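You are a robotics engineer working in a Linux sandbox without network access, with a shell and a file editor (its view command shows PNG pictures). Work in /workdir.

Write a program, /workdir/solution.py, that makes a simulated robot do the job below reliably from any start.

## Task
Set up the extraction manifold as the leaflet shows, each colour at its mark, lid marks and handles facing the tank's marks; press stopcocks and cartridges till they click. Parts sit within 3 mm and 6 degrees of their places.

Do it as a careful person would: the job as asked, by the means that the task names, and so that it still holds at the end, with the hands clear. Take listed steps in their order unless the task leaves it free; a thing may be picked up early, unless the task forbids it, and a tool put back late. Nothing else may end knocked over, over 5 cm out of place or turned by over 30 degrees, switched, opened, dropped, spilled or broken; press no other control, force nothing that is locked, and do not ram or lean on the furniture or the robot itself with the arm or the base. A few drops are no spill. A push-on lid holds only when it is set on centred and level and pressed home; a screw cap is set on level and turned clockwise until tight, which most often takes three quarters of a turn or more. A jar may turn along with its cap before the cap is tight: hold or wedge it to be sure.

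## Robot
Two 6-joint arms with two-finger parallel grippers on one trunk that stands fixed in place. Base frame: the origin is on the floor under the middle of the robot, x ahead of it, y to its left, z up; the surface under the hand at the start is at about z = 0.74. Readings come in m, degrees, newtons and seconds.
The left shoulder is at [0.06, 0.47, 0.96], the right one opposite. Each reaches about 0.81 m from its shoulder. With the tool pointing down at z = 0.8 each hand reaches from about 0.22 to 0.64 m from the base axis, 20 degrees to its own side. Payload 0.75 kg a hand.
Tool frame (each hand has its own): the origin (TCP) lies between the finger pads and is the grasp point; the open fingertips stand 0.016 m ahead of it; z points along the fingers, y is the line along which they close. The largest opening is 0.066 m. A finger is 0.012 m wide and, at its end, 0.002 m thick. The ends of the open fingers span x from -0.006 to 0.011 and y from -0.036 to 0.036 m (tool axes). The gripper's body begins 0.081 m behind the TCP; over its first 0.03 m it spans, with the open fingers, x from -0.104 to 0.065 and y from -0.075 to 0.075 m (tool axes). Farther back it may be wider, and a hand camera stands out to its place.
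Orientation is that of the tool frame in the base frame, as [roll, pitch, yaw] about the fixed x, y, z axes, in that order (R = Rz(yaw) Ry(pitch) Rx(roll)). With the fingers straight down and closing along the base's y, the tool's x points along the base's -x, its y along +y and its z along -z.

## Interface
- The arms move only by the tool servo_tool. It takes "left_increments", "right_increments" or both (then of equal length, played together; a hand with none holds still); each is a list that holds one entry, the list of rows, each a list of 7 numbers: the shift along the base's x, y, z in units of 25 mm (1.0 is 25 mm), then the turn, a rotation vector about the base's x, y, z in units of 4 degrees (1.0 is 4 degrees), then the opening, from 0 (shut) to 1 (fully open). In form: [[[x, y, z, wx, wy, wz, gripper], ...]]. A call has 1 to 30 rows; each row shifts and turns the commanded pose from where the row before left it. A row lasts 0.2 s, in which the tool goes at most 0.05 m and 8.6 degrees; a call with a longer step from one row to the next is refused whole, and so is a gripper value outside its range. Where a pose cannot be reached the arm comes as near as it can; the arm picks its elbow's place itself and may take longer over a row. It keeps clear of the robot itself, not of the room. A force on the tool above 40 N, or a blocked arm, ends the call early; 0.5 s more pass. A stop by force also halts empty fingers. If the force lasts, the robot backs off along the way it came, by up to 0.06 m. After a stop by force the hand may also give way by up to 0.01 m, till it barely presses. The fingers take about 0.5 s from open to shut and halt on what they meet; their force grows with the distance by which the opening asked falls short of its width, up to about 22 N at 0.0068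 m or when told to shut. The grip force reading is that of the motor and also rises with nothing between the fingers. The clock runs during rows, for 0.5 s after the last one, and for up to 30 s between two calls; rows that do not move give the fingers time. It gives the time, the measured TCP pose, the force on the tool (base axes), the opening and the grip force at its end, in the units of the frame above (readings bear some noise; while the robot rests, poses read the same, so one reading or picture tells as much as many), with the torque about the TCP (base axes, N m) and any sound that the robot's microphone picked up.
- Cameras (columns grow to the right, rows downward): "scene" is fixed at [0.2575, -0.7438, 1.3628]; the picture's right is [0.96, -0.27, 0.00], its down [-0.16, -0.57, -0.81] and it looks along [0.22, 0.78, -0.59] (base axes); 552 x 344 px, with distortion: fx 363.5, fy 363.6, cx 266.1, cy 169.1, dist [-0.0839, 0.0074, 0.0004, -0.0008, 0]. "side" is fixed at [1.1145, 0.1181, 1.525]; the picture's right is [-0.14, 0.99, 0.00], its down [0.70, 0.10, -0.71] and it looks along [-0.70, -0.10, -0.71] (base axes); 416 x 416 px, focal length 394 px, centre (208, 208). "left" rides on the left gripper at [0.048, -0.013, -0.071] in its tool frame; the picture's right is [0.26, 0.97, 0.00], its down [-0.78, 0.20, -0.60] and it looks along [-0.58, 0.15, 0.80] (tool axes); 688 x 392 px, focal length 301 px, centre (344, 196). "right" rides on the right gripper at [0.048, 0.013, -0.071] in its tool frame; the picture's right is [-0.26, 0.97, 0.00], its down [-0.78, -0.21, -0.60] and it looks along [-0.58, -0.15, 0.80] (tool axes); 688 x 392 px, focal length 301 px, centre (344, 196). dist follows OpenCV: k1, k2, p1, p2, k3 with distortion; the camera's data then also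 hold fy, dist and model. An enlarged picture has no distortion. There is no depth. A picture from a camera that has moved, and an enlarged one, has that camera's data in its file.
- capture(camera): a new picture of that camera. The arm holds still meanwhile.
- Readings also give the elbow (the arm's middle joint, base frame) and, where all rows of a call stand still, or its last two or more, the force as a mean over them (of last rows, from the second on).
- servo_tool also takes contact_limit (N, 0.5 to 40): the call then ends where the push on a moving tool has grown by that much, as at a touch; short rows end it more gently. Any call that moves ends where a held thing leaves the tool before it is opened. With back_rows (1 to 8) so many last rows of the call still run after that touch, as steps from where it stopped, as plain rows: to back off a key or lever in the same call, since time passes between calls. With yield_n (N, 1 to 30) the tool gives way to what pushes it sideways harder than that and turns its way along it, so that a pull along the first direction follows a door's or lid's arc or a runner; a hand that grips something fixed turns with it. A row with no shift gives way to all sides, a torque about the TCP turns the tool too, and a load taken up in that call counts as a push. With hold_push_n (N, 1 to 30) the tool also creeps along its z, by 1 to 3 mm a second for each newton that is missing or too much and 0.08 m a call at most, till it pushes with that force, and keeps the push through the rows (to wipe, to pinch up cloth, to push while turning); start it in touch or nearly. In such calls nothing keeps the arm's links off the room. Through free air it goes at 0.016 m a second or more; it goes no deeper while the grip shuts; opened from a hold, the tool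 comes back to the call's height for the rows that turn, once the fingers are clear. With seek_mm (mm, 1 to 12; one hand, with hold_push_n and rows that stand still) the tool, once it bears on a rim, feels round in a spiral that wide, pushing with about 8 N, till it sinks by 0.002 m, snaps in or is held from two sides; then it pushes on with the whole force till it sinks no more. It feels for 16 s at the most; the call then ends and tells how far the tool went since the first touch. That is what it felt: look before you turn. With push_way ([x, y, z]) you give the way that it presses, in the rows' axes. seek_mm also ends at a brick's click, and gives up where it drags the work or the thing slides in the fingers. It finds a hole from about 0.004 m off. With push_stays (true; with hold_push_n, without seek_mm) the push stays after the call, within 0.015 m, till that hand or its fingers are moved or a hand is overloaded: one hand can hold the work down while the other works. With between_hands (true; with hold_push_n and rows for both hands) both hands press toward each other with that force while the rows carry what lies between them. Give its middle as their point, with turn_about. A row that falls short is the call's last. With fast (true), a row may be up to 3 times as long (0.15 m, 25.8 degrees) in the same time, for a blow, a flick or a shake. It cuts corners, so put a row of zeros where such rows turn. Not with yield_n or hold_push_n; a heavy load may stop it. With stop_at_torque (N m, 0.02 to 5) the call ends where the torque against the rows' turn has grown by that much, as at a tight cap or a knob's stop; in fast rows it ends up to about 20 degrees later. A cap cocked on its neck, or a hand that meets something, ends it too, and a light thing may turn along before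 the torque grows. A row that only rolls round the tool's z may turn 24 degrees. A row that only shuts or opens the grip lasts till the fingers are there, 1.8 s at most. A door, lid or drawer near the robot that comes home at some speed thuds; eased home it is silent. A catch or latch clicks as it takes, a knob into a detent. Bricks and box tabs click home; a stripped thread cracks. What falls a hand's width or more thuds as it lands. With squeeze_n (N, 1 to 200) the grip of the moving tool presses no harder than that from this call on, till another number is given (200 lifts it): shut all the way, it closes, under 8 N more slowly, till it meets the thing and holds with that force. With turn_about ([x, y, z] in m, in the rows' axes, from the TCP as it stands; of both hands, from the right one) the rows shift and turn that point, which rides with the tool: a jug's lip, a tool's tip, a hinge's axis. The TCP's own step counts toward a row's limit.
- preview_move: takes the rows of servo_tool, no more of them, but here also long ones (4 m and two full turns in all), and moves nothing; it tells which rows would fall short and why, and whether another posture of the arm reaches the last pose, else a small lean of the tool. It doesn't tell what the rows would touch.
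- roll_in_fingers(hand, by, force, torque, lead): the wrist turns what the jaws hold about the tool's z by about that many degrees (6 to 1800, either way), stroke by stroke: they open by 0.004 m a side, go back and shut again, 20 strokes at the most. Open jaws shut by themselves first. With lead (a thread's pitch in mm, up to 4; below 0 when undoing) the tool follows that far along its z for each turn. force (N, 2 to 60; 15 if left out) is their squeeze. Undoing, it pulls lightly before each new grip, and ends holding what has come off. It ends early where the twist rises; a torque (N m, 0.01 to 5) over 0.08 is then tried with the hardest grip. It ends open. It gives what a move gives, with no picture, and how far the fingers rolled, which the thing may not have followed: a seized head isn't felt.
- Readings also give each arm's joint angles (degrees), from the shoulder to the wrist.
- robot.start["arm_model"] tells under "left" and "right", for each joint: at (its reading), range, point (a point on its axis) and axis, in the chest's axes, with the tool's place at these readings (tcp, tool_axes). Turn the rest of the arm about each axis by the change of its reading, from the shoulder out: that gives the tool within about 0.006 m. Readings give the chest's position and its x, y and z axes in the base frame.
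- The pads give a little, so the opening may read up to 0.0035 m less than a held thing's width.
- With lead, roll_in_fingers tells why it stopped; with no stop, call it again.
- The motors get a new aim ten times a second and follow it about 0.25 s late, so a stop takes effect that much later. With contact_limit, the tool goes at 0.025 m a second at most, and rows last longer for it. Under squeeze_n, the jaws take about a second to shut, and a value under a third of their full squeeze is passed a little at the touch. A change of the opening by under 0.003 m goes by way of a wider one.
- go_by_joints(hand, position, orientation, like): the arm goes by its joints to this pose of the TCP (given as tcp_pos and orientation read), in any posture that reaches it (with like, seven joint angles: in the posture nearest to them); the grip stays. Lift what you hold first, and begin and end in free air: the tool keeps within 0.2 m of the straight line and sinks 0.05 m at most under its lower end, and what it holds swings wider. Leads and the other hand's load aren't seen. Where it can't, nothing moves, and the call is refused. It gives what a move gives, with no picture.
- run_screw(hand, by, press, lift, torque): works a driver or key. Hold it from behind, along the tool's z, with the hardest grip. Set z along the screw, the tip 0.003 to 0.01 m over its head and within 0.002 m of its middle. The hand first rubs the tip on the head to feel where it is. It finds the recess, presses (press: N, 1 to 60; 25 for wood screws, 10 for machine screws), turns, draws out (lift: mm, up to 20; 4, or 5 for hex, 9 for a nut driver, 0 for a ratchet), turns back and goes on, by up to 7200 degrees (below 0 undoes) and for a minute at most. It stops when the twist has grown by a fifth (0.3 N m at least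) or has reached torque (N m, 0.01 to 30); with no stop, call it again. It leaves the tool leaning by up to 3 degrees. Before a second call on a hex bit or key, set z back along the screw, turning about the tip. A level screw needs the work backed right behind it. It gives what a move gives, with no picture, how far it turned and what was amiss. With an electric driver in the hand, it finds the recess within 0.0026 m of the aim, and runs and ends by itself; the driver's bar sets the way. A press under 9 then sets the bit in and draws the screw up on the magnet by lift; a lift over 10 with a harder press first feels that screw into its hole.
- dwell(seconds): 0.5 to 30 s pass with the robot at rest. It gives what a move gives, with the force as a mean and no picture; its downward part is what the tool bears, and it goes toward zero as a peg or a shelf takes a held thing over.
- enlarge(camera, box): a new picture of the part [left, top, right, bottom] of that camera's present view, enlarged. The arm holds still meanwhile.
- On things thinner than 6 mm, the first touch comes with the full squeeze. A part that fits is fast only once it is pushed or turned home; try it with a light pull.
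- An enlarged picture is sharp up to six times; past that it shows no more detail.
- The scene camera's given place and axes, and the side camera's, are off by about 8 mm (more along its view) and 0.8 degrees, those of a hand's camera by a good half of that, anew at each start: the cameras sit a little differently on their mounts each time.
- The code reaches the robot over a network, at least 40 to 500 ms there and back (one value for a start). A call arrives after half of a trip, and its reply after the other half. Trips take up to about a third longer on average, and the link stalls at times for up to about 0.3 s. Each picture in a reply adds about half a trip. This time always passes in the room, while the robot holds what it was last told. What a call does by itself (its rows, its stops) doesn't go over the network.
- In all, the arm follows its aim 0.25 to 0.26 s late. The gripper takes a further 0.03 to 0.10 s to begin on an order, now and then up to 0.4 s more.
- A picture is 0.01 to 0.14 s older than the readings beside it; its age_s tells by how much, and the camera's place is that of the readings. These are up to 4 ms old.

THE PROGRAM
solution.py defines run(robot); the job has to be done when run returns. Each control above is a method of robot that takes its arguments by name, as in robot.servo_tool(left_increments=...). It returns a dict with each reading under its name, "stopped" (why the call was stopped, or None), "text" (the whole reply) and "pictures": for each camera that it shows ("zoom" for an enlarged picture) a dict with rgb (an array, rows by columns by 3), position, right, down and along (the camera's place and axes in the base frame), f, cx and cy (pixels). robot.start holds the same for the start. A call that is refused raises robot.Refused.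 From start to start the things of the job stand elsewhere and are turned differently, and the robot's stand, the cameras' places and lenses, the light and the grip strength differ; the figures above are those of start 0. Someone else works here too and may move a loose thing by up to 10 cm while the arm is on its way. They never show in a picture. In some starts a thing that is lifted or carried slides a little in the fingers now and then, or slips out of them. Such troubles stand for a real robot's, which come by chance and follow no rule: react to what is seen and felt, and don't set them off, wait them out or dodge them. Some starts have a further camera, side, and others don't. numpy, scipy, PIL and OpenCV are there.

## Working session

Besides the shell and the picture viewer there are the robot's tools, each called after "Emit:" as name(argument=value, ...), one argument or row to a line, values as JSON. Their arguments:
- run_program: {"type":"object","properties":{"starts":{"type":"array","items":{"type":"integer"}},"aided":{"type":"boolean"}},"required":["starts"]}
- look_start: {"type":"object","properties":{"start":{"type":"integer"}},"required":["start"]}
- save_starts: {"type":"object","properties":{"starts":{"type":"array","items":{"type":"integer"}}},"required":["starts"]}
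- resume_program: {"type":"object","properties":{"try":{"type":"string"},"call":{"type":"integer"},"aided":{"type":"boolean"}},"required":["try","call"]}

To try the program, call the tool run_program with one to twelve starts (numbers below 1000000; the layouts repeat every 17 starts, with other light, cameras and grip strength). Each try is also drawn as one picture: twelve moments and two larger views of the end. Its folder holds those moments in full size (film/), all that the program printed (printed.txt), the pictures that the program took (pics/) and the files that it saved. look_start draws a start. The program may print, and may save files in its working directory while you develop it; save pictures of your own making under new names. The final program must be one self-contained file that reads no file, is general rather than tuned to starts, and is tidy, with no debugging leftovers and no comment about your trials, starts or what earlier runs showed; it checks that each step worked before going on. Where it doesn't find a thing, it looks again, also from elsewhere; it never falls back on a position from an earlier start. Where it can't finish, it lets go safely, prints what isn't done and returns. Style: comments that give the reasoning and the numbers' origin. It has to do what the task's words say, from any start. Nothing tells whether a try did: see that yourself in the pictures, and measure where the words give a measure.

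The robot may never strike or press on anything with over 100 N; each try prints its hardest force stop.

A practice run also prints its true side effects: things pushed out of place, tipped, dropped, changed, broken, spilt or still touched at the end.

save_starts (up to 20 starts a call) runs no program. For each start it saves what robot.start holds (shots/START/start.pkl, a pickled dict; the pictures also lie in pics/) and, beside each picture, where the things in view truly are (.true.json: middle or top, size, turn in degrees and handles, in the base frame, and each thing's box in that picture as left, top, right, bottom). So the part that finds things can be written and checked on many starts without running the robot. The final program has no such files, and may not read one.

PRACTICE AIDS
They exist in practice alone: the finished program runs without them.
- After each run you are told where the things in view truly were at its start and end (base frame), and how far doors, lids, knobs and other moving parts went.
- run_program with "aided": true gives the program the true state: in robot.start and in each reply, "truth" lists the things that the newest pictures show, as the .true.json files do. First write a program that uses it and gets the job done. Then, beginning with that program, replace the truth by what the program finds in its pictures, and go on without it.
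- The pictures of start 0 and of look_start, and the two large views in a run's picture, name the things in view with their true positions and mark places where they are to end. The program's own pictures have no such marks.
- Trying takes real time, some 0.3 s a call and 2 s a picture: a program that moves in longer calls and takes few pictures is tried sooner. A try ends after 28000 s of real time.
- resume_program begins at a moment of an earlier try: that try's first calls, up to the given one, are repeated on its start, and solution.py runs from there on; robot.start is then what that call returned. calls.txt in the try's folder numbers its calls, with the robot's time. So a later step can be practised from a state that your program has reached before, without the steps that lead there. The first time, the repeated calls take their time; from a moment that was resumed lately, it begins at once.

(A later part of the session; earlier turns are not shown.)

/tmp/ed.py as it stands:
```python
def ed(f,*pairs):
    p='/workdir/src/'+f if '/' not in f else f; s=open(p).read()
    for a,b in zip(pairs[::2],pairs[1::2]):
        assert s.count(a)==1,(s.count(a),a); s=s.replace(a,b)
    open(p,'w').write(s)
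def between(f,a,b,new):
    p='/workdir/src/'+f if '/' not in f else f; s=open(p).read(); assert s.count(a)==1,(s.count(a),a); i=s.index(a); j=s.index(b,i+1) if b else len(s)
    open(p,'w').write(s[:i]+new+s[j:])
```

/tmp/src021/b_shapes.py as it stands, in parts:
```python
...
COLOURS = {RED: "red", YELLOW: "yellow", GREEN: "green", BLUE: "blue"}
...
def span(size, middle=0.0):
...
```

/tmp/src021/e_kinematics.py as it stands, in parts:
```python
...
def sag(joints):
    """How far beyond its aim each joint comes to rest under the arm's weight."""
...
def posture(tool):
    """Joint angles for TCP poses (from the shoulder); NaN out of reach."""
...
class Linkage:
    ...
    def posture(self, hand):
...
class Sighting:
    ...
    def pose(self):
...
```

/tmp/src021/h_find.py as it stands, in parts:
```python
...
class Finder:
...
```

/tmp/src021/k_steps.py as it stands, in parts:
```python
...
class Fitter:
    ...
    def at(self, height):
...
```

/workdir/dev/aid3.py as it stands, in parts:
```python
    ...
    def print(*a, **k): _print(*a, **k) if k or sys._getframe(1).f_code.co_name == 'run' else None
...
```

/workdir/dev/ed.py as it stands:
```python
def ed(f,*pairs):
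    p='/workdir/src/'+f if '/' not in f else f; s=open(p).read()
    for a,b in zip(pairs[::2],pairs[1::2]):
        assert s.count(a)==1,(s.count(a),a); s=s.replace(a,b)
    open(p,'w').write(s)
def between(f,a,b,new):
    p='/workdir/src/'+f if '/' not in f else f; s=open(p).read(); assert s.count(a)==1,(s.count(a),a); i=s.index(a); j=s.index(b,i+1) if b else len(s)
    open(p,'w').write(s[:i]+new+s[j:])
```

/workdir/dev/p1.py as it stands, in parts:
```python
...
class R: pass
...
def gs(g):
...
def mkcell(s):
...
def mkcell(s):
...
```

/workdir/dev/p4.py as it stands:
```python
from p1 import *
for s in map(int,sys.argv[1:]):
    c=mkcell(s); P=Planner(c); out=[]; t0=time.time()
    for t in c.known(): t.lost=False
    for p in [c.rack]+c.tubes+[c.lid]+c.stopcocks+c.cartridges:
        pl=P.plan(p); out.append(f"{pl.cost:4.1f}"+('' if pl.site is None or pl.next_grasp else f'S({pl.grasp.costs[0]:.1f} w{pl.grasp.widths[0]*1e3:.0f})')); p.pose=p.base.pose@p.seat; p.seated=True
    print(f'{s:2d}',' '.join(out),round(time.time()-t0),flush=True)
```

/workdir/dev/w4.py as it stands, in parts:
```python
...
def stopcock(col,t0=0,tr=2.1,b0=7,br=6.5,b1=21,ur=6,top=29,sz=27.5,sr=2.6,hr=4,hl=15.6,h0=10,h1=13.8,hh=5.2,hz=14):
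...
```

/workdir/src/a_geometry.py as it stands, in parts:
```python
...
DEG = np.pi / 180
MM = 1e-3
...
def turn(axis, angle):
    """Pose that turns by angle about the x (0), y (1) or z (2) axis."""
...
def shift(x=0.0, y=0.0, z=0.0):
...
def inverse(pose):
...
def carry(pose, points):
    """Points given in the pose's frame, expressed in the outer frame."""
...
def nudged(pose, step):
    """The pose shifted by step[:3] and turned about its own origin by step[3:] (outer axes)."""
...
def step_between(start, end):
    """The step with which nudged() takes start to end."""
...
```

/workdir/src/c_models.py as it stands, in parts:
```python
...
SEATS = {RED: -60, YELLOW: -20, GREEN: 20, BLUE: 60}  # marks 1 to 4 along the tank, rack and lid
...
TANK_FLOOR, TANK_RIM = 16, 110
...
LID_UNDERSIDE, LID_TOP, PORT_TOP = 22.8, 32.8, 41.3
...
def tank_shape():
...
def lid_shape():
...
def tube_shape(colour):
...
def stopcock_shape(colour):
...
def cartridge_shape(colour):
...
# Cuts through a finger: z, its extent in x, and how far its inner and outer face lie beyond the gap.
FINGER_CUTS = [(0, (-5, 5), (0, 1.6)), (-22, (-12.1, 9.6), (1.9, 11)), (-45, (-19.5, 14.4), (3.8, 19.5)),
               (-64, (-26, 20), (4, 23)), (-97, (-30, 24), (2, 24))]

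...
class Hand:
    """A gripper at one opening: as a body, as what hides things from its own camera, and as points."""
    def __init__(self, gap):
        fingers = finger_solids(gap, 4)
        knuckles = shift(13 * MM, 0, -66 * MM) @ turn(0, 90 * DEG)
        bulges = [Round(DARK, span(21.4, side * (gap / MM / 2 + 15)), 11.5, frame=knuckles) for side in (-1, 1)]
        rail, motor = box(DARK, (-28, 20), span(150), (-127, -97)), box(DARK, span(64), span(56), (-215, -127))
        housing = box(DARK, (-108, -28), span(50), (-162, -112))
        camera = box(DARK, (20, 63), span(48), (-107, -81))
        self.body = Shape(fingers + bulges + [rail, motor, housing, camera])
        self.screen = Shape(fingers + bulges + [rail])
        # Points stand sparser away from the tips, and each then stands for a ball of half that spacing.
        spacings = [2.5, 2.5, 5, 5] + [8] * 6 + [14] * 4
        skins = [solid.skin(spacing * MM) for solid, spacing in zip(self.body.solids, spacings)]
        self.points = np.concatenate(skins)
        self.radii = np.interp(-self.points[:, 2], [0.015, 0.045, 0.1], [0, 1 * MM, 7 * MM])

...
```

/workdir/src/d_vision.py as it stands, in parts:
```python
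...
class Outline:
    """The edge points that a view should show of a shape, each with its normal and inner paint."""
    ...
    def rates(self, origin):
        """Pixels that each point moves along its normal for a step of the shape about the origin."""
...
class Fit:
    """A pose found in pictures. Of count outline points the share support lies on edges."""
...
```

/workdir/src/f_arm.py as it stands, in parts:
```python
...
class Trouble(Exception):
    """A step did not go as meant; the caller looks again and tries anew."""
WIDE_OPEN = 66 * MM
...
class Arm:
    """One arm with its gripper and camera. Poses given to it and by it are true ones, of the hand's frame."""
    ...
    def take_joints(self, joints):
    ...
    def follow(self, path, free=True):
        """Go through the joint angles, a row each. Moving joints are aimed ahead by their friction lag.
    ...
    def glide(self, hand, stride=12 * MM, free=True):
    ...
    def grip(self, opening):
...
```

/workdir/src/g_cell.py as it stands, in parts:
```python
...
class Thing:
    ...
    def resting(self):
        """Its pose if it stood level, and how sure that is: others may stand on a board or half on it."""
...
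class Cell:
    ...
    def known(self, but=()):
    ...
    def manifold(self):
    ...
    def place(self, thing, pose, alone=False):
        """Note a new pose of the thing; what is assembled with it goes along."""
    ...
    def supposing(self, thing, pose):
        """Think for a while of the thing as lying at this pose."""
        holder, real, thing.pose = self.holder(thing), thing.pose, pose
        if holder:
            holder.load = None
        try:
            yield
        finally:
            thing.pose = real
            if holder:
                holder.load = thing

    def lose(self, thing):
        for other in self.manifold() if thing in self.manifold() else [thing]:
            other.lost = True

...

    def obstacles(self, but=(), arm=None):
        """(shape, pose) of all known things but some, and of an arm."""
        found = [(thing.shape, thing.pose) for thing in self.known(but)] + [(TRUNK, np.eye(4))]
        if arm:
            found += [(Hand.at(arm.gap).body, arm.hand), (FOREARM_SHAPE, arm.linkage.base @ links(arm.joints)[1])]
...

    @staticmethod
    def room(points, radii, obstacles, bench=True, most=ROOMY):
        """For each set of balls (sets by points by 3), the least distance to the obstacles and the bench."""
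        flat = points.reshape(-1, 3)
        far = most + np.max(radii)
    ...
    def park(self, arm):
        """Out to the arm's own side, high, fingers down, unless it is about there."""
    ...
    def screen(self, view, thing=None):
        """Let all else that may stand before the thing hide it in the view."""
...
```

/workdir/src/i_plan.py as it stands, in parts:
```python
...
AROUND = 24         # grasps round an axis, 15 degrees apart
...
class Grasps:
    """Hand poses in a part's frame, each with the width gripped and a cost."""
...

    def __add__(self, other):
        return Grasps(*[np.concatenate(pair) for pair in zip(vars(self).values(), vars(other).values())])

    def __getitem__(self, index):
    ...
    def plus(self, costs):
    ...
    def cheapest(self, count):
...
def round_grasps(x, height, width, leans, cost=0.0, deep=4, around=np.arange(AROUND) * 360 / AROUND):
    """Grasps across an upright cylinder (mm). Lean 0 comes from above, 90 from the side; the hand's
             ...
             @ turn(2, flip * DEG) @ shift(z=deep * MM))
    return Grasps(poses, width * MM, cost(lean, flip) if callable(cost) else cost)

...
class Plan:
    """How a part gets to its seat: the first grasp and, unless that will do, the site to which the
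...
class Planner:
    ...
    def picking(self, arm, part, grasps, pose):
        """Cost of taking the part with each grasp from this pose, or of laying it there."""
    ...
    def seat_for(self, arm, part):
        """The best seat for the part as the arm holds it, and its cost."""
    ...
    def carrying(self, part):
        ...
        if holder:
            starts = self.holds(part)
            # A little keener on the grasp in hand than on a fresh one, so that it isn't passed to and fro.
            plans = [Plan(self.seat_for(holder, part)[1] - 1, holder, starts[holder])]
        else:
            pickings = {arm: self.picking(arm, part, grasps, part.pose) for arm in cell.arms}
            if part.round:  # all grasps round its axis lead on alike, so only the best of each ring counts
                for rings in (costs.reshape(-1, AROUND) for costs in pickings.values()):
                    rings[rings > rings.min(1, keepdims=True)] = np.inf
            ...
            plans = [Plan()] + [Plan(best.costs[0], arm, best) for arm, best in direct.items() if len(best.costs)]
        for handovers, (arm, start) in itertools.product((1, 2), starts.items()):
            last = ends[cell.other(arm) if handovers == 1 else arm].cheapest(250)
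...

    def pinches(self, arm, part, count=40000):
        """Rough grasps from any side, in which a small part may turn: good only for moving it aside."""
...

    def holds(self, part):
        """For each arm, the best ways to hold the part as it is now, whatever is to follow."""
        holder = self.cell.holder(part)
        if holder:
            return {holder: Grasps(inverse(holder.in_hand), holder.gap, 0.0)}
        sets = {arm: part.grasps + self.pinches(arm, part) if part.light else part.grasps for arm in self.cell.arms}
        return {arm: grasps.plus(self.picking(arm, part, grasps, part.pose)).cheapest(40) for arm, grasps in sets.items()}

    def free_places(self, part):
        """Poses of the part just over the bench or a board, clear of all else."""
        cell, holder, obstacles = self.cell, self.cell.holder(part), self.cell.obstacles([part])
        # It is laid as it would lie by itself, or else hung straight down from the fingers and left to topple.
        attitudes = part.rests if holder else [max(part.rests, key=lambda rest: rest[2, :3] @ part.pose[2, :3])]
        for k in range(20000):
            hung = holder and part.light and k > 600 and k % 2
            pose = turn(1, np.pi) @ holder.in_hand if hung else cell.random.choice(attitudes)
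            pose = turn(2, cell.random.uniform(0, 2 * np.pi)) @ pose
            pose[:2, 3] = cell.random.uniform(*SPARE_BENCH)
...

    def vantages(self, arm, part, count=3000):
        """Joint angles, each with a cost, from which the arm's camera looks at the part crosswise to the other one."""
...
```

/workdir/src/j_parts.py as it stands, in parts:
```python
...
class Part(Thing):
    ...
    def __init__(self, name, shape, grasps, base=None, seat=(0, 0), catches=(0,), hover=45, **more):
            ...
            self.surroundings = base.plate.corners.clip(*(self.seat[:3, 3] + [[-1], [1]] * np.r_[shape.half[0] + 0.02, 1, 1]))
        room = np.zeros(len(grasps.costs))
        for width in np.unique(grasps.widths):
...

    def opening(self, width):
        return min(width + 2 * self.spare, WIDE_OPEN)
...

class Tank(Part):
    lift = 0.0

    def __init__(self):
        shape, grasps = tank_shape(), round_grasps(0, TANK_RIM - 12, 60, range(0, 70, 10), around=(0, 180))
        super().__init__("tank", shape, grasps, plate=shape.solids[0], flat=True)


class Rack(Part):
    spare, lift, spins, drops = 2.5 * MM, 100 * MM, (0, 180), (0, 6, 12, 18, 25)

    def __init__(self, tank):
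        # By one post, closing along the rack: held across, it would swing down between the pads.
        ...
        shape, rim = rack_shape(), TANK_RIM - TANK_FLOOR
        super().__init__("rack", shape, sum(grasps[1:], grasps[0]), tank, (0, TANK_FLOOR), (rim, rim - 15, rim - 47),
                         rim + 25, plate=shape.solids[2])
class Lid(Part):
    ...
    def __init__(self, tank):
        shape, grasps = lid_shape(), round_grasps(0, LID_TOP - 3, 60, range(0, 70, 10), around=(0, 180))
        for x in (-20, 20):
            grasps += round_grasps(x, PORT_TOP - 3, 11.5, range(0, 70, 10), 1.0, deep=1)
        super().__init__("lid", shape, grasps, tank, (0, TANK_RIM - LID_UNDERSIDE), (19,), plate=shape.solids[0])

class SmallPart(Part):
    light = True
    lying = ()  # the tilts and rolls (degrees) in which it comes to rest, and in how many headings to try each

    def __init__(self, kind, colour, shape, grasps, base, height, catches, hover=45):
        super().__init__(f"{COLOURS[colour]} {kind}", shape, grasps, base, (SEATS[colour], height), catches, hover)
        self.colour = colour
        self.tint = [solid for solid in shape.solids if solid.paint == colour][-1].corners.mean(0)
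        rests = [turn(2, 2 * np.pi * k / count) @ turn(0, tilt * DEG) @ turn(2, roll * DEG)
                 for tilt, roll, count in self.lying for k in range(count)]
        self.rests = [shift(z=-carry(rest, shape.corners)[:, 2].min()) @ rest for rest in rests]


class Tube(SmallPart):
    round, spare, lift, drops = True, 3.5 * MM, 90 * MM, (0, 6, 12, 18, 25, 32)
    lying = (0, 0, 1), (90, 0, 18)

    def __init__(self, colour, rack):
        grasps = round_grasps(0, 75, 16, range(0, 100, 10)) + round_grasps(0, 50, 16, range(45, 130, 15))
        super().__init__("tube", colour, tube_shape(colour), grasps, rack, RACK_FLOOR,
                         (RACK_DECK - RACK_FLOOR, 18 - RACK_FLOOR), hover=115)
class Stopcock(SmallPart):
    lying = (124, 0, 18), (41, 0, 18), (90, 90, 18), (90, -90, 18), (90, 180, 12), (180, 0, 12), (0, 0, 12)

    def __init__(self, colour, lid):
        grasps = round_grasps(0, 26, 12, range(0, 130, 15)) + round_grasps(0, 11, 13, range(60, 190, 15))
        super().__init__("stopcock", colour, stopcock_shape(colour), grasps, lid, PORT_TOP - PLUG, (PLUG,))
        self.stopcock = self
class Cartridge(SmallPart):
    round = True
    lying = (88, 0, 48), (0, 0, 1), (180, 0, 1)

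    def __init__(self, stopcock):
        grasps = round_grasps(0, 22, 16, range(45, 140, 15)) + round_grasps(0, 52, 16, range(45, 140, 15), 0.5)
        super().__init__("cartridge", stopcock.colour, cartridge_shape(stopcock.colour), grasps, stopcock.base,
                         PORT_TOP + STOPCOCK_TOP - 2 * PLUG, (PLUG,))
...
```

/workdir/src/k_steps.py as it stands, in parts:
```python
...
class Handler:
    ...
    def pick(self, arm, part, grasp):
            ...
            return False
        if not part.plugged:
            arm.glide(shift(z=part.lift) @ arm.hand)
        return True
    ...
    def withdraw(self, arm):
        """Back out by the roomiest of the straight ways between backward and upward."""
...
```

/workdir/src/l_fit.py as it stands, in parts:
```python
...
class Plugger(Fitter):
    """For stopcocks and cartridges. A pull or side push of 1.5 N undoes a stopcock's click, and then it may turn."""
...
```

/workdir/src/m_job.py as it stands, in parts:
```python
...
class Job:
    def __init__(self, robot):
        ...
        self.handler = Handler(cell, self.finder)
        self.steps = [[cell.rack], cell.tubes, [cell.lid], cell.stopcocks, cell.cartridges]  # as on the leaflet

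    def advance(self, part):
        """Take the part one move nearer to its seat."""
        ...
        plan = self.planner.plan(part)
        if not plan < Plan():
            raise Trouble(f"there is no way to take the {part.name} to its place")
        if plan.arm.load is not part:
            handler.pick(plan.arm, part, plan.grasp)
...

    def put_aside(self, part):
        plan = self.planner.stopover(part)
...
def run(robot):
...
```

```bash
cd /workdir/dev; export OPENBLAS_NUM_THREADS=1; python3 - <<'E'
from ed import *
between('j_parts.py','        room = np.zeros(len(grasps.costs))','    def opening','''        self.grasps = self.by_pads(grasps)

    def by_pads(self, grasps):
        """The grasps, with those ruled out in which more of the hand than its pads would touch the part."""
        room = np.zeros(len(grasps.costs))
        for width in np.unique(grasps.widths):
            some = grasps.widths == width
            points = carry(grasps.poses[some], Hand.at(width + 3 * MM).points[::2])
            room[some] = Cell.room(points, 0, [(self.shape, np.eye(4))], bench=False, most=1 * MM)
        return grasps.plus(np.where(room < 0.5 * MM, np.inf, 0))

''')
between('j_parts.py','class Tank(Part):','class Rack','''class Tank(Part):
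    """It is only ever slid aside."""
    lift = 0.0

    def __init__(self):
        grasps = [round_grasps(x, TANK_RIM - 12, 60, range(0, 80, 10), abs(x) / 200, around=(0, 180))
                  for x in range(-90, 100, 45)]
        shape = tank_shape()
        super().__init__("tank", shape, Grasps.joined(grasps), plate=shape.solids[0], flat=True)


''')
ed('j_parts.py','sum(grasps[1:], grasps[0])','Grasps.joined(grasps)',
'''        shape, grasps = lid_shape(), round_grasps(0, LID_TOP - 3, 60, range(0, 70, 10), around=(0, 180))
        for x in (-20, 20):
            grasps += round_grasps(x, PORT_TOP - 3, 11.5, range(0, 70, 10), 1.0, deep=1)
        super().__init__("lid", shape, grasps, tank, (0, TANK_RIM - LID_UNDERSIDE), (19,), plate=shape.solids[0])''',
'''        # Best across its middle: held by a port, it droops by some degrees.
        shape, grasps = lid_shape(), [round_grasps(0, LID_TOP - 3, 60, range(0, 70, 10), around=(0, 180))]
        grasps += [round_grasps(x, PORT_TOP - 3.5, 11.5, range(0, 70, 10), 1.2, deep=1) for x in (-20, 20)]
        super().__init__("lid", shape, Grasps.joined(grasps), tank, (0, TANK_RIM - LID_UNDERSIDE), (19,),
                         plate=shape.solids[0])''',
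'''to try each

    def __init__(self, kind, colour, shape, grasps, base, height, catches, hover=45):
        super().__init__(f"{COLOURS[colour]} {kind}", shape, grasps, base, (SEATS[colour], height), catches, hover)
''','''to try each
    waists = ()  # where it may be held: height and width (mm), the least and most lean (degrees), and a cost

    def __init__(self, kind, colour, shape, base, height, catches, hover=45):
        grasps, self.far_grasps = self.grasps_every(360 // AROUND, 4), self.grasps_every(5, 1.5).plus(0.4)
        super().__init__(f"{COLOURS[colour]} {kind}", shape, grasps, base, (SEATS[colour], height), catches, hover)
''',
'''@ rest for rest in rests]
''','''@ rest for rest in rests]

    def grasps_every(self, degrees, deep):
        """At the edge of an arm's reach the fingers come slantwise, which takes finer steps and a shallower grip."""
        return Grasps.joined([round_grasps(0, height, width, range(least, most + 1, degrees), cost, deep,
                                           range(0, 360, degrees)) for height, width, least, most, cost in self.waists])
''',
'''    lying = (0, 0, 1), (90, 0, 18)
''','''    lying = (0, 0, 1), (90, 0, 18)
    waists = (75, 16, 0, 90, 0), (75, 16, 7, 60, 0), (50, 16, 45, 120, 0)
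''','''        grasps = round_grasps(0, 75, 16, range(0, 100, 10)) + round_grasps(0, 50, 16, range(45, 130, 15))
''','','tube_shape(colour), grasps, ','tube_shape(colour), ',
'''(180, 0, 12), (0, 0, 12)
''','''(180, 0, 12), (0, 0, 12)
    waists = (26, 12, 0, 120, 0), (11, 13, 60, 180, 0)
''','''        grasps = round_grasps(0, 26, 12, range(0, 130, 15)) + round_grasps(0, 11, 13, range(60, 190, 15))
''','','stopcock_shape(colour), grasps, ','stopcock_shape(colour), ',
'''(180, 0, 1)
''','''(180, 0, 1)
    waists = (22, 16, 45, 135, 0), (52, 16, 45, 135, 0.5)
''','''        grasps = round_grasps(0, 22, 16, range(45, 140, 15)) + round_grasps(0, 52, 16, range(45, 140, 15), 0.5)
''','','cartridge_shape(stopcock.colour), grasps, ','cartridge_shape(stopcock.colour), ')
ed('i_plan.py','''    def __add__(self, other):
        return Grasps(*[np.concatenate(pair) for pair in zip(vars(self).values(), vars(other).values())])
''','''    @staticmethod
    def joined(sets):
        return Grasps(*map(np.concatenate, zip(*[(grasps.poses, grasps.widths, grasps.costs) for grasps in sets])))
''','cost(lean, flip) if callable(cost) else cost)','cost)',
'''        attitudes = part.rests if holder else [max(part.rests, key=lambda rest: rest[2, :3] @ part.pose[2, :3])]
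''','''        attitudes = [rest for rest in part.rests if abs(rest[2, 2]) < 0.9] or part.rests
''')
between('i_plan.py','    def pinches','    def free_places','''    def holds(self, part):
        """For each arm, the best ways to hold the part as it is now, whatever is to follow."""
        holder, holds = self.cell.holder(part), {}
        if holder:
            return {holder: Grasps(inverse(holder.in_hand), holder.gap, 0.0)}
        for arm in self.cell.arms:
            holds[arm] = part.grasps.plus(self.picking(arm, part, part.grasps, part.pose))
            if part.round:  # all grasps round its axis lead on alike, so only the best of each ring counts
                rings = holds[arm].costs.reshape(-1, AROUND)
                holds[arm] = holds[arm].plus(np.where(rings > rings.min(1, keepdims=True), np.inf, 0).ravel())
        if part.light and min(grasps.costs.min() for grasps in holds.values()) > 1.2:
            for arm in holds:
                far = part.far_grasps.plus(self.picking(arm, part, part.far_grasps, part.pose))
                holds[arm] = Grasps.joined([holds[arm], part.by_pads(far.cheapest(600))])
        return {arm: grasps.cheapest(120) for arm, grasps in holds.items() if np.isfinite(grasps.costs).any()}

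''')
between('i_plan.py','        if holder:\n            starts = self.holds','        for handovers, (arm','''        starts = self.holds(part)
        if holder:  # a little keener on the grasp in hand than on a fresh one, so that it isn't passed to and fro
            plans = [Plan(self.seat_for(holder, part)[1] - 1, holder, starts[holder])]
        else:
            direct = {arm: end.plus(self.picking(arm, part, end, part.pose)).cheapest(1) for arm, end in ends.items()}
            plans = [Plan()] + [Plan(best.costs[0], arm, best) for arm, best in direct.items() if len(best.costs)]
''')
ed('i_plan.py','''    def vantages(''','''    def making_way(self, part):
        """The best plan to slide the tank away from a part that it hems in, by well under 5 cm and 30 degrees."""
        cell, tank, plans = self.cell, self.cell.tank, [Plan()]
        others, holds = cell.obstacles(cell.manifold()), self.holds(tank)
        for way, spin in itertools.product(turn(2, np.arange(0, 360, 30) * DEG), (0, -9, 9, -18, 18)):
            site = shift(*34 * MM * way[:3, 0]) @ tank.pose @ turn(2, spin * DEG)
            if cell.room(carry(site, tank.shape.skin), 0, others, bench=False) > 5 * MM:
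                with cell.supposing(tank, site):
                    cost = min((grasps.costs[0] for grasps in self.holds(part).values()), default=np.inf)
                    for arm, grasps in holds.items():
                        grasps = grasps.plus(self.picking(arm, tank, grasps, site) + cost + abs(spin) / 100)
                        plans.append(Plan(grasps.costs.min(), arm, grasps.cheapest(1), site=site))
        return min(plans)

    def vantages(''')
between('g_cell.py','        holder, real, thing.pose = self.holder','    def lose','''        holder, poses = self.holder(thing), {other: other.pose for other in self.known()}
        if holder:
            holder.load = None
        self.place(thing, pose)
        try:
            yield
        finally:
            for other in poses:
                other.pose = poses[other]
            if holder:
                holder.load = thing

''')
ed('k_steps.py','''    @staticmethod
    def let_go(arm):''','''    def slide_tank(self, plan):
        """Drag the tank to the plan's site. The soft arm trails, so it is aimed beyond by what is still missing."""
        arm, tank = plan.arm, self.cell.tank
        if not self.pick(arm, tank, plan.grasp):
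            return False
        arm.load, goal, beyond = None, plan.site @ inverse(arm.in_hand), np.zeros(6)
        for _ in range(3):
            arm.glide(nudged(goal, beyond), 6 * MM, free=False)
            beyond += 0.7 * step_between(arm.hand, goal) * [1, 1, 0, 0, 0, 0.5]
        arm.glide(arm.hand, free=False)
        arm.grip(WIDE_OPEN)
        self.cell.place(tank, arm.hand @ arm.in_hand)
        self.cell.place(tank, tank.resting()[0])
        self.withdraw(arm)
        self.cell.park(arm)
        self.cell.lose(tank)
        return True

    @staticmethod
    def let_go(arm):''','if not part.plugged:\n            arm.glide','if part.lift and not part.plugged:\n            arm.glide')
ed('m_job.py','''        if not plan < Plan():
            raise Trouble(f"there is no way to take the {part.name} to its place")
        if plan.arm.load is not part:''','''        if not plan < Plan():
            self.make_way(part)
        elif plan.arm.load is not part:''',
'''    def put_aside(self''','''    def make_way(self, part):
        """The tank is slid once at most, so that it stays near where it stood."""
        plan = Plan() if self.tank_slid or self.cell.holder(part) else self.planner.making_way(part)
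        if not plan < Plan():
            raise Trouble(f"there is no way to take the {part.name} to its place")
        self.tank_slid = self.handler.slide_tank(plan)

    def put_aside(self''','''  # as on the leaflet
''','''  # as on the leaflet
        self.tank_slid = False
''')
ed('/workdir/dev/p4.py',"pl=P.plan(p);","""pl=P.plan(p)
        if not pl<Plan():
            m=P.making_way(p); out.append(f'[way {m.cost:.1f}'+(f' {m.arm.side} {gs(m.grasp)} {step_between(c.tank.pose,m.site)/U}]' if m.arm else ']'))
            if m.arm: c.place(c.tank,m.site); pl=P.plan(p)
        pass;""")
E
(python3 p4.py 0 1 2 3 4 5  > /tmp/o1 2>&1 &  python3 p4.py 6 7 8 9 10 11 12 13 14 15 16 > /tmp/o2 2>&1; wait); cat /tmp/o1 /tmp/o2
```

```text
 0  0.5  0.0  0.0  0.1  0.2  0.6  3.1  2.1  2.4  2.2  2.5  0.5  1.3  3.3 4
 1  0.5  0.1  0.6  1.1  1.6  0.6  2.2  3.4  3.5  2.1  0.9  0.9  0.8  0.7 4
 2  1.1  0.9  1.5  1.5  2.2  1.3  2.2  2.2  2.2 [way 1.4 right (-1,z94 l20) [-29.44  17.     0.     0.     0.   -18.  ]]  3.5  0.7  0.8  0.5  0.6 6
 3  0.9  1.5  2.2  2.5  2.3  1.5  2.3  2.1  2.9  3.7 [way 3.5 right (42,z95 l40) [-29.44  17.     0.     0.     0.     0.  ]]  5.4  0.3  1.9  1.3 5
 4  0.5  0.0  0.0  0.0  0.1  0.5  2.0  2.4  1.9  2.4  0.7  0.6  0.5  0.6 4
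 5  0.8  0.5  0.9  1.3  2.1  1.3  2.4  2.7  2.4  2.3  3.2  4.0  0.6  0.6 4
 6  0.5  0.0  0.1  0.3  1.1  0.5  2.0  2.2  2.4  2.2  0.7  0.6  1.1  0.4 4
 7  0.5  0.1  0.5  1.1  1.6  0.6  2.1  2.2  2.2  3.8  1.2  1.2  1.0  0.5 4
 8  0.9  0.6  1.2  1.6  2.1  0.8  2.1  0.2  2.1  2.2  1.3  0.9  1.4  0.5 4
 9  0.5  0.1  0.4  1.1  1.8  0.7  4.0  3.0  2.4  2.2  0.4  0.6  0.6  0.6 3
10  0.5  0.0  0.0  0.0  0.3  0.5  1.9  3.4  0.3  2.0  1.0  0.3  0.3  1.5 5
11  0.8  0.3  0.9  1.3  2.1  1.2  2.5  2.2  4.4  2.8  2.3  1.0  1.8  5.0 3
12  0.5  1.3  0.8  0.4  0.0  0.6  0.7  2.0  0.1  0.7  0.6  0.3  0.9  0.9 3
13  0.5  1.0  0.3  0.0  0.0  0.6  0.2  2.0  0.3  2.8  0.7  1.7  0.9  1.2 4
14  1.4  1.1  1.8  2.2  2.3  3.7S(0.1 w60)  2.9  2.3  2.1  2.1  0.5  0.4  0.2  1.0 5
15  3.3S(0.0 w12)  2.3  2.2  1.5  2.3  3.4S(0.1 w60)  1.3  1.1  2.3  1.5  1.2  0.8  0.3  0.5 4
16  0.5  0.0  0.0  0.0  0.2  0.5  1.9  1.8  2.0  2.0  0.5  1.5  0.4  0.4 5
```

```bash
cd /workdir/dev; export OPENBLAS_NUM_THREADS=1; python3 - <<'E'
from ed import *
ed('c_models.py','(3.8, 19.5)','(4.3, 19.5)','(-26, 20), (4, 23)), (-97, (-30, 24), (2, 24))','(-26, 20), (5.5, 23)), (-97, (-30, 24), (4, 24))','span(21.4, side * (gap / MM / 2 + 15))','span(20, side * (gap / MM / 2 + 15.7))')
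E
cat f1.py | head -30; python3 f1.py 017 2>&1 | cut -c1-220
```

```text
from p1 import *
cv2.setNumThreads(1)
def load(run):
    s=int(run.split('start')[1]); r=R(); r.start=pickle.load(open(f'/workdir/shots/{s%17}/start.pkl','rb')); c=Cell(r); D=pickle.load(open(f'/workdir/runs/{run}/shots.pkl','rb'))
    for a in c.arms: a.linkage.lens,a.gains,a.joints=D['arms'][a.side]
    return c,[(getattr(c,h),q,p) for h,q,p in D['shots']],D['truth']
if __name__=='__main__':
  for run in sys.argv[1:]:
    c,shots,T=load(run); t0=time.process_time(); Finder(c).calibrate_on(shots)
    print(run,f'{time.process_time()-t0:.0f}s',*[f"{t.name[:4]} "+('LOST' if t.lost else str(np.r_[(t.middle-T[t.name]['centre'])/MM,wrapped(heading(t.pose[:3,0])-T[t.name]['yaw']*DEG)/DEG].round().astype(int).tolist()) if t.name in T else str(t.middle)) for t in c.large],flush=True)
Traceback (most recent call last):
  File "/workdir/dev/f1.py", line 9, in <module>
    c,shots,T=load(run); t0=time.process_time(); Finder(c).calibrate_on(shots)
              ~~~~^^^^^
  File "/workdir/dev/f1.py", line 4, in load
    s=int(run.split('start')[1]); r=R(); r.start=pickle.load(open(f'/workdir/shots/{s%17}/start.pkl','rb')); c=Cell(r); D=pickle.load(open(f'/workdir/runs/{run}/shots.pkl','rb'))
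          ~~~~~~~~~~~~~~~~~~^^^
IndexError: list index out of range
```

```bash
cd /workdir/dev; export OPENBLAS_NUM_THREADS=1; (python3 f1.py 017_start{0,4,5,6} 014_start{2,3} >/tmp/o1 2>&1 & python3 f1.py 017_start{8,11,13,16} 014_start{14,15} > /tmp/o2 2>&1; wait); cat /tmp/o1 /tmp/o2 | tr -d ',' | cut -c1-200
```

```text
017_start0 19s tank [1 -1 1 -1] lid [2 -1 0 0] rack [2 -1 -1 179] tube [2 -1 0 0] cart [-1 -2 0 -1] leaf [ 0.84 -0.02  0.88]
017_start4 17s tank [8 -2 1 -1] lid [8 -1 1 0] rack [8 -1 0 0] tube [7 -2 0 180] cart [6 -2 0 0] leaf [0.79 0.04 0.87]
017_start5 19s tank [-4 -2 1 -1] lid [-2 -2 0 0] rack [-2 -1 0 180] tube [-2 -1 0 0] cart [-7 -1 0 -1] leaf [0.84 0.03 0.88]
017_start6 20s tank [9 1 1 0] lid [8 1 0 0] rack [8 1 0 180] tube [8 1 0 0] cart [8 1 0 0] leaf [ 0.76 -0.02  0.87]
014_start2 19s tank [5 -5 1 0] lid [7 -5 0 0] rack [7 -3 0 180] tube [7 -4 0 0] cart [3 -5 0 0] leaf [ 0.8  -0.09  0.87]
014_start3 21s tank [4 -8 1 -1] lid [8 -8 1 -1] rack [4 -5 1 179] tube [8 -7 0 -1] cart [-1 -6 0 -1] leaf [ 0.84 -0.09  0.87]
017_start8 19s tank [0 -3 1 0] lid [1 -4 2 0] rack [0 -4 1 180] tube [1 -4 0 0] cart [-1 -3 0 0] leaf [ 0.8  -0.08  0.87]
017_start11 20s tank [-2 3 1 0] lid [-3 4 0 0] rack [-3 4 0 -180] tube [-3 3 0 0] cart [0 5 0 0] leaf [0.84 0.12 0.87]
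017_start13 17s tank [3 1 1 -1] lid [5 1 0 0] rack [5 1 0 -180] tube [5 1 0 0] cart [3 1 0 0] leaf [ 0.79 -0.04  0.87]
017_start16 17s tank [3 -6 1 -1] lid [8 -8 1 -1] rack [8 -7 0 179] tube [8 -7 0 -1] cart [-1 -7 0 -1] leaf [ 0.75 -0.04  0.87]
014_start14 18s tank [1 2 1 0] lid [0 2 0 1] rack [-1 3 0 -180] tube [-1 3 0 0] cart [3 3 0 0] leaf [ 0.8  -0.01  0.87]
014_start15 20s tank [-2 4 1 0] lid [-5 2 1 1] rack [-5 2 0 1] tube [-5 2 0 0] cart [-1 3 0 1] leaf [ 0.77 -0.06  0.87]
```

```bash
cd /workdir/dev; export OPENBLAS_NUM_THREADS=1; cat > smoke.py <<'E'
# control-flow test with an ideal robot and ideal vision
from p1 import *
import traceback
rng=np.random.default_rng(1); N=[0,0]; FAIL=float(os.environ.get('FAIL',0))
def send(self,aims,**k):
    N[0]+=1; assert np.isfinite(np.array(aims)).all(); self.aim=aims[-1]; q=posture(inverse(self.linkage.shoulder)@self.aim); q2=q
    for _ in range(3): q2=q+sag(q2)
    assert np.isfinite(q2).all()
    self.take_joints(q2); self.gap=self.opening or getattr(self,'w',.012)
    if rng.random()<FAIL: raise Trouble('random')
Arm.send=send
def picture(self,box=None): N[1]+=1; return self.wide
Arm.picture=picture
_th=Handler.take_hold
def th(arm,part,target,width): arm.w=width-.001; _th(arm,part,target,width)
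Handler.take_hold=staticmethod(th)
def fit(self,view,thing,reach,prior=None):
    o=Outline(self.screen(view,thing),thing.shape,thing.pose)
    if len(o.points)<6: return Fit(thing.pose)
    r=o.rates(thing.pose[:3,3])*4; return Fit(thing.pose,o,.8,r.T@r)
Cell.fit=fit
def press(self):
    if not self.part.plugged: self.arm.clicks+=1
Plugger.press=press
_ss=Plugger.sight_stopcock
Plugger.sight_stopcock=lambda s:_ss(s)+rng.normal(0,2*DEG)
def scan(self,arm):
    for t in self.cell.known(): t.lost=False
Finder.scan=scan
def survey(self):
    scan(self,None)
    for arm in self.cell.arms: arm.glide(shift(z=.08)@arm.hand); self.cell.park(arm)
Finder.survey=survey
for s in map(int,sys.argv[1:]):
    c=mkcell(s); _C=Cell; Cell=type('Cell',(_C,),{'__new__':lambda k,r:c}); r=R(); r.Refused=KeyboardInterrupt; N[:]=0,0; t=time.time()
    run(r); print(s,N,round(time.time()-t),flush=True); Cell=_C
E
(python3 smoke.py 2 3 0 1 4 5 6 7 >/tmp/o1 2>&1 & python3 smoke.py 14 15 8 9 10 11 12 13 16 > /tmp/o2 2>&1; wait); cat /tmp/o1 /tmp/o2 | cut -c1-200 | uniq -c
```

```text
      1 Traceback (most recent call last):
      1   File "/workdir/dev/smoke.py", line 36, in <module>
      1     run(r); print(s,N,round(time.time()-t),flush=True); Cell=_C
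      1     ~~~^^^
      1   File "/workdir/src/m_job.py", line 96, in run
      1     job = Job(robot)
      1   File "/workdir/src/m_job.py", line 7, in __init__
      1     self.cell = cell = Cell(robot)
      1                        ~~~~^^^^^^^
      1   File "/workdir/src/g_cell.py", line 40, in __init__
      1     self.arms = self.left, self.right = Arm(robot, "left"), Arm(robot, "right")
      1                                         ~~~^^^^^^^^^^^^^^^
      1   File "/workdir/src/f_arm.py", line 30, in __init__
      1     self.wide = robot.start["pictures"].get(side) or robot.capture(camera=side)["pictures"][side]
      1                 ^^^^^^^^^^^
      1 AttributeError: 'R' object has no attribute 'start'
      1 Traceback (most recent call last):
      1   File "/workdir/dev/smoke.py", line 36, in <module>
      1     run(r); print(s,N,round(time.time()-t),flush=True); Cell=_C
      1     ~~~^^^
      1   File "/workdir/src/m_job.py", line 96, in run
      1     job = Job(robot)
      1   File "/workdir/src/m_job.py", line 7, in __init__
      1     self.cell = cell = Cell(robot)
      1                        ~~~~^^^^^^^
      1   File "/workdir/src/g_cell.py", line 40, in __init__
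      1     self.arms = self.left, self.right = Arm(robot, "left"), Arm(robot, "right")
      1                                         ~~~^^^^^^^^^^^^^^^
      1   File "/workdir/src/f_arm.py", line 30, in __init__
      1     self.wide = robot.start["pictures"].get(side) or robot.capture(camera=side)["pictures"][side]
      1                 ^^^^^^^^^^^
      1 AttributeError: 'R' object has no attribute 'start'
```

```bash
cd /workdir; ls; wc -l src/*; cat dev/smoke.py
```

```text
__pycache__
dev
lg.sh
mk.sh
mont.py
pics
pr.py
runs
shots
solution.py
src
start0
tab.py
tr.py
   106 src/a_geometry.py
   150 src/b_shapes.py
   132 src/c_models.py
   262 src/d_vision.py
   130 src/e_kinematics.py
   208 src/f_arm.py
   208 src/g_cell.py
   273 src/h_find.py
   308 src/i_plan.py
   130 src/j_parts.py
   160 src/k_steps.py
   265 src/l_fit.py
   106 src/m_job.py
  2438 total
# control-flow test with an ideal robot and ideal vision
from p1 import *
import traceback
rng=np.random.default_rng(1); N=[0,0]; FAIL=float(os.environ.get('FAIL',0))
def send(self,aims,**k):
    N[0]+=1; assert np.isfinite(np.array(aims)).all(); self.aim=aims[-1]; q=posture(inverse(self.linkage.shoulder)@self.aim); q2=q
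    for _ in range(3): q2=q+sag(q2)
    assert np.isfinite(q2).all()
    self.take_joints(q2); self.gap=self.opening or getattr(self,'w',.012)
    if rng.random()<FAIL: raise Trouble('random')
Arm.send=send
def picture(self,box=None): N[1]+=1; return self.wide
Arm.picture=picture
_th=Handler.take_hold
def th(arm,part,target,width): arm.w=width-.001; _th(arm,part,target,width)
Handler.take_hold=staticmethod(th)
def fit(self,view,thing,reach,prior=None):
    o=Outline(self.screen(view,thing),thing.shape,thing.pose)
    if len(o.points)<6: return Fit(thing.pose)
    r=o.rates(thing.pose[:3,3])*4; return Fit(thing.pose,o,.8,r.T@r)
Cell.fit=fit
def press(self):
    if not self.part.plugged: self.arm.clicks+=1
Plugger.press=press
_ss=Plugger.sight_stopcock
Plugger.sight_stopcock=lambda s:_ss(s)+rng.normal(0,2*DEG)
def scan(self,arm):
    for t in self.cell.known(): t.lost=False
Finder.scan=scan
def survey(self):
    scan(self,None)
    for arm in self.cell.arms: arm.glide(shift(z=.08)@arm.hand); self.cell.park(arm)
Finder.survey=survey
for s in map(int,sys.argv[1:]):
    c=mkcell(s); _C=Cell; Cell=type('Cell',(_C,),{'__new__':lambda k,r:c}); r=R(); r.Refused=KeyboardInterrupt; N[:]=0,0; t=time.time()
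    run(r); print(s,N,round(time.time()-t),flush=True); Cell=_C
```

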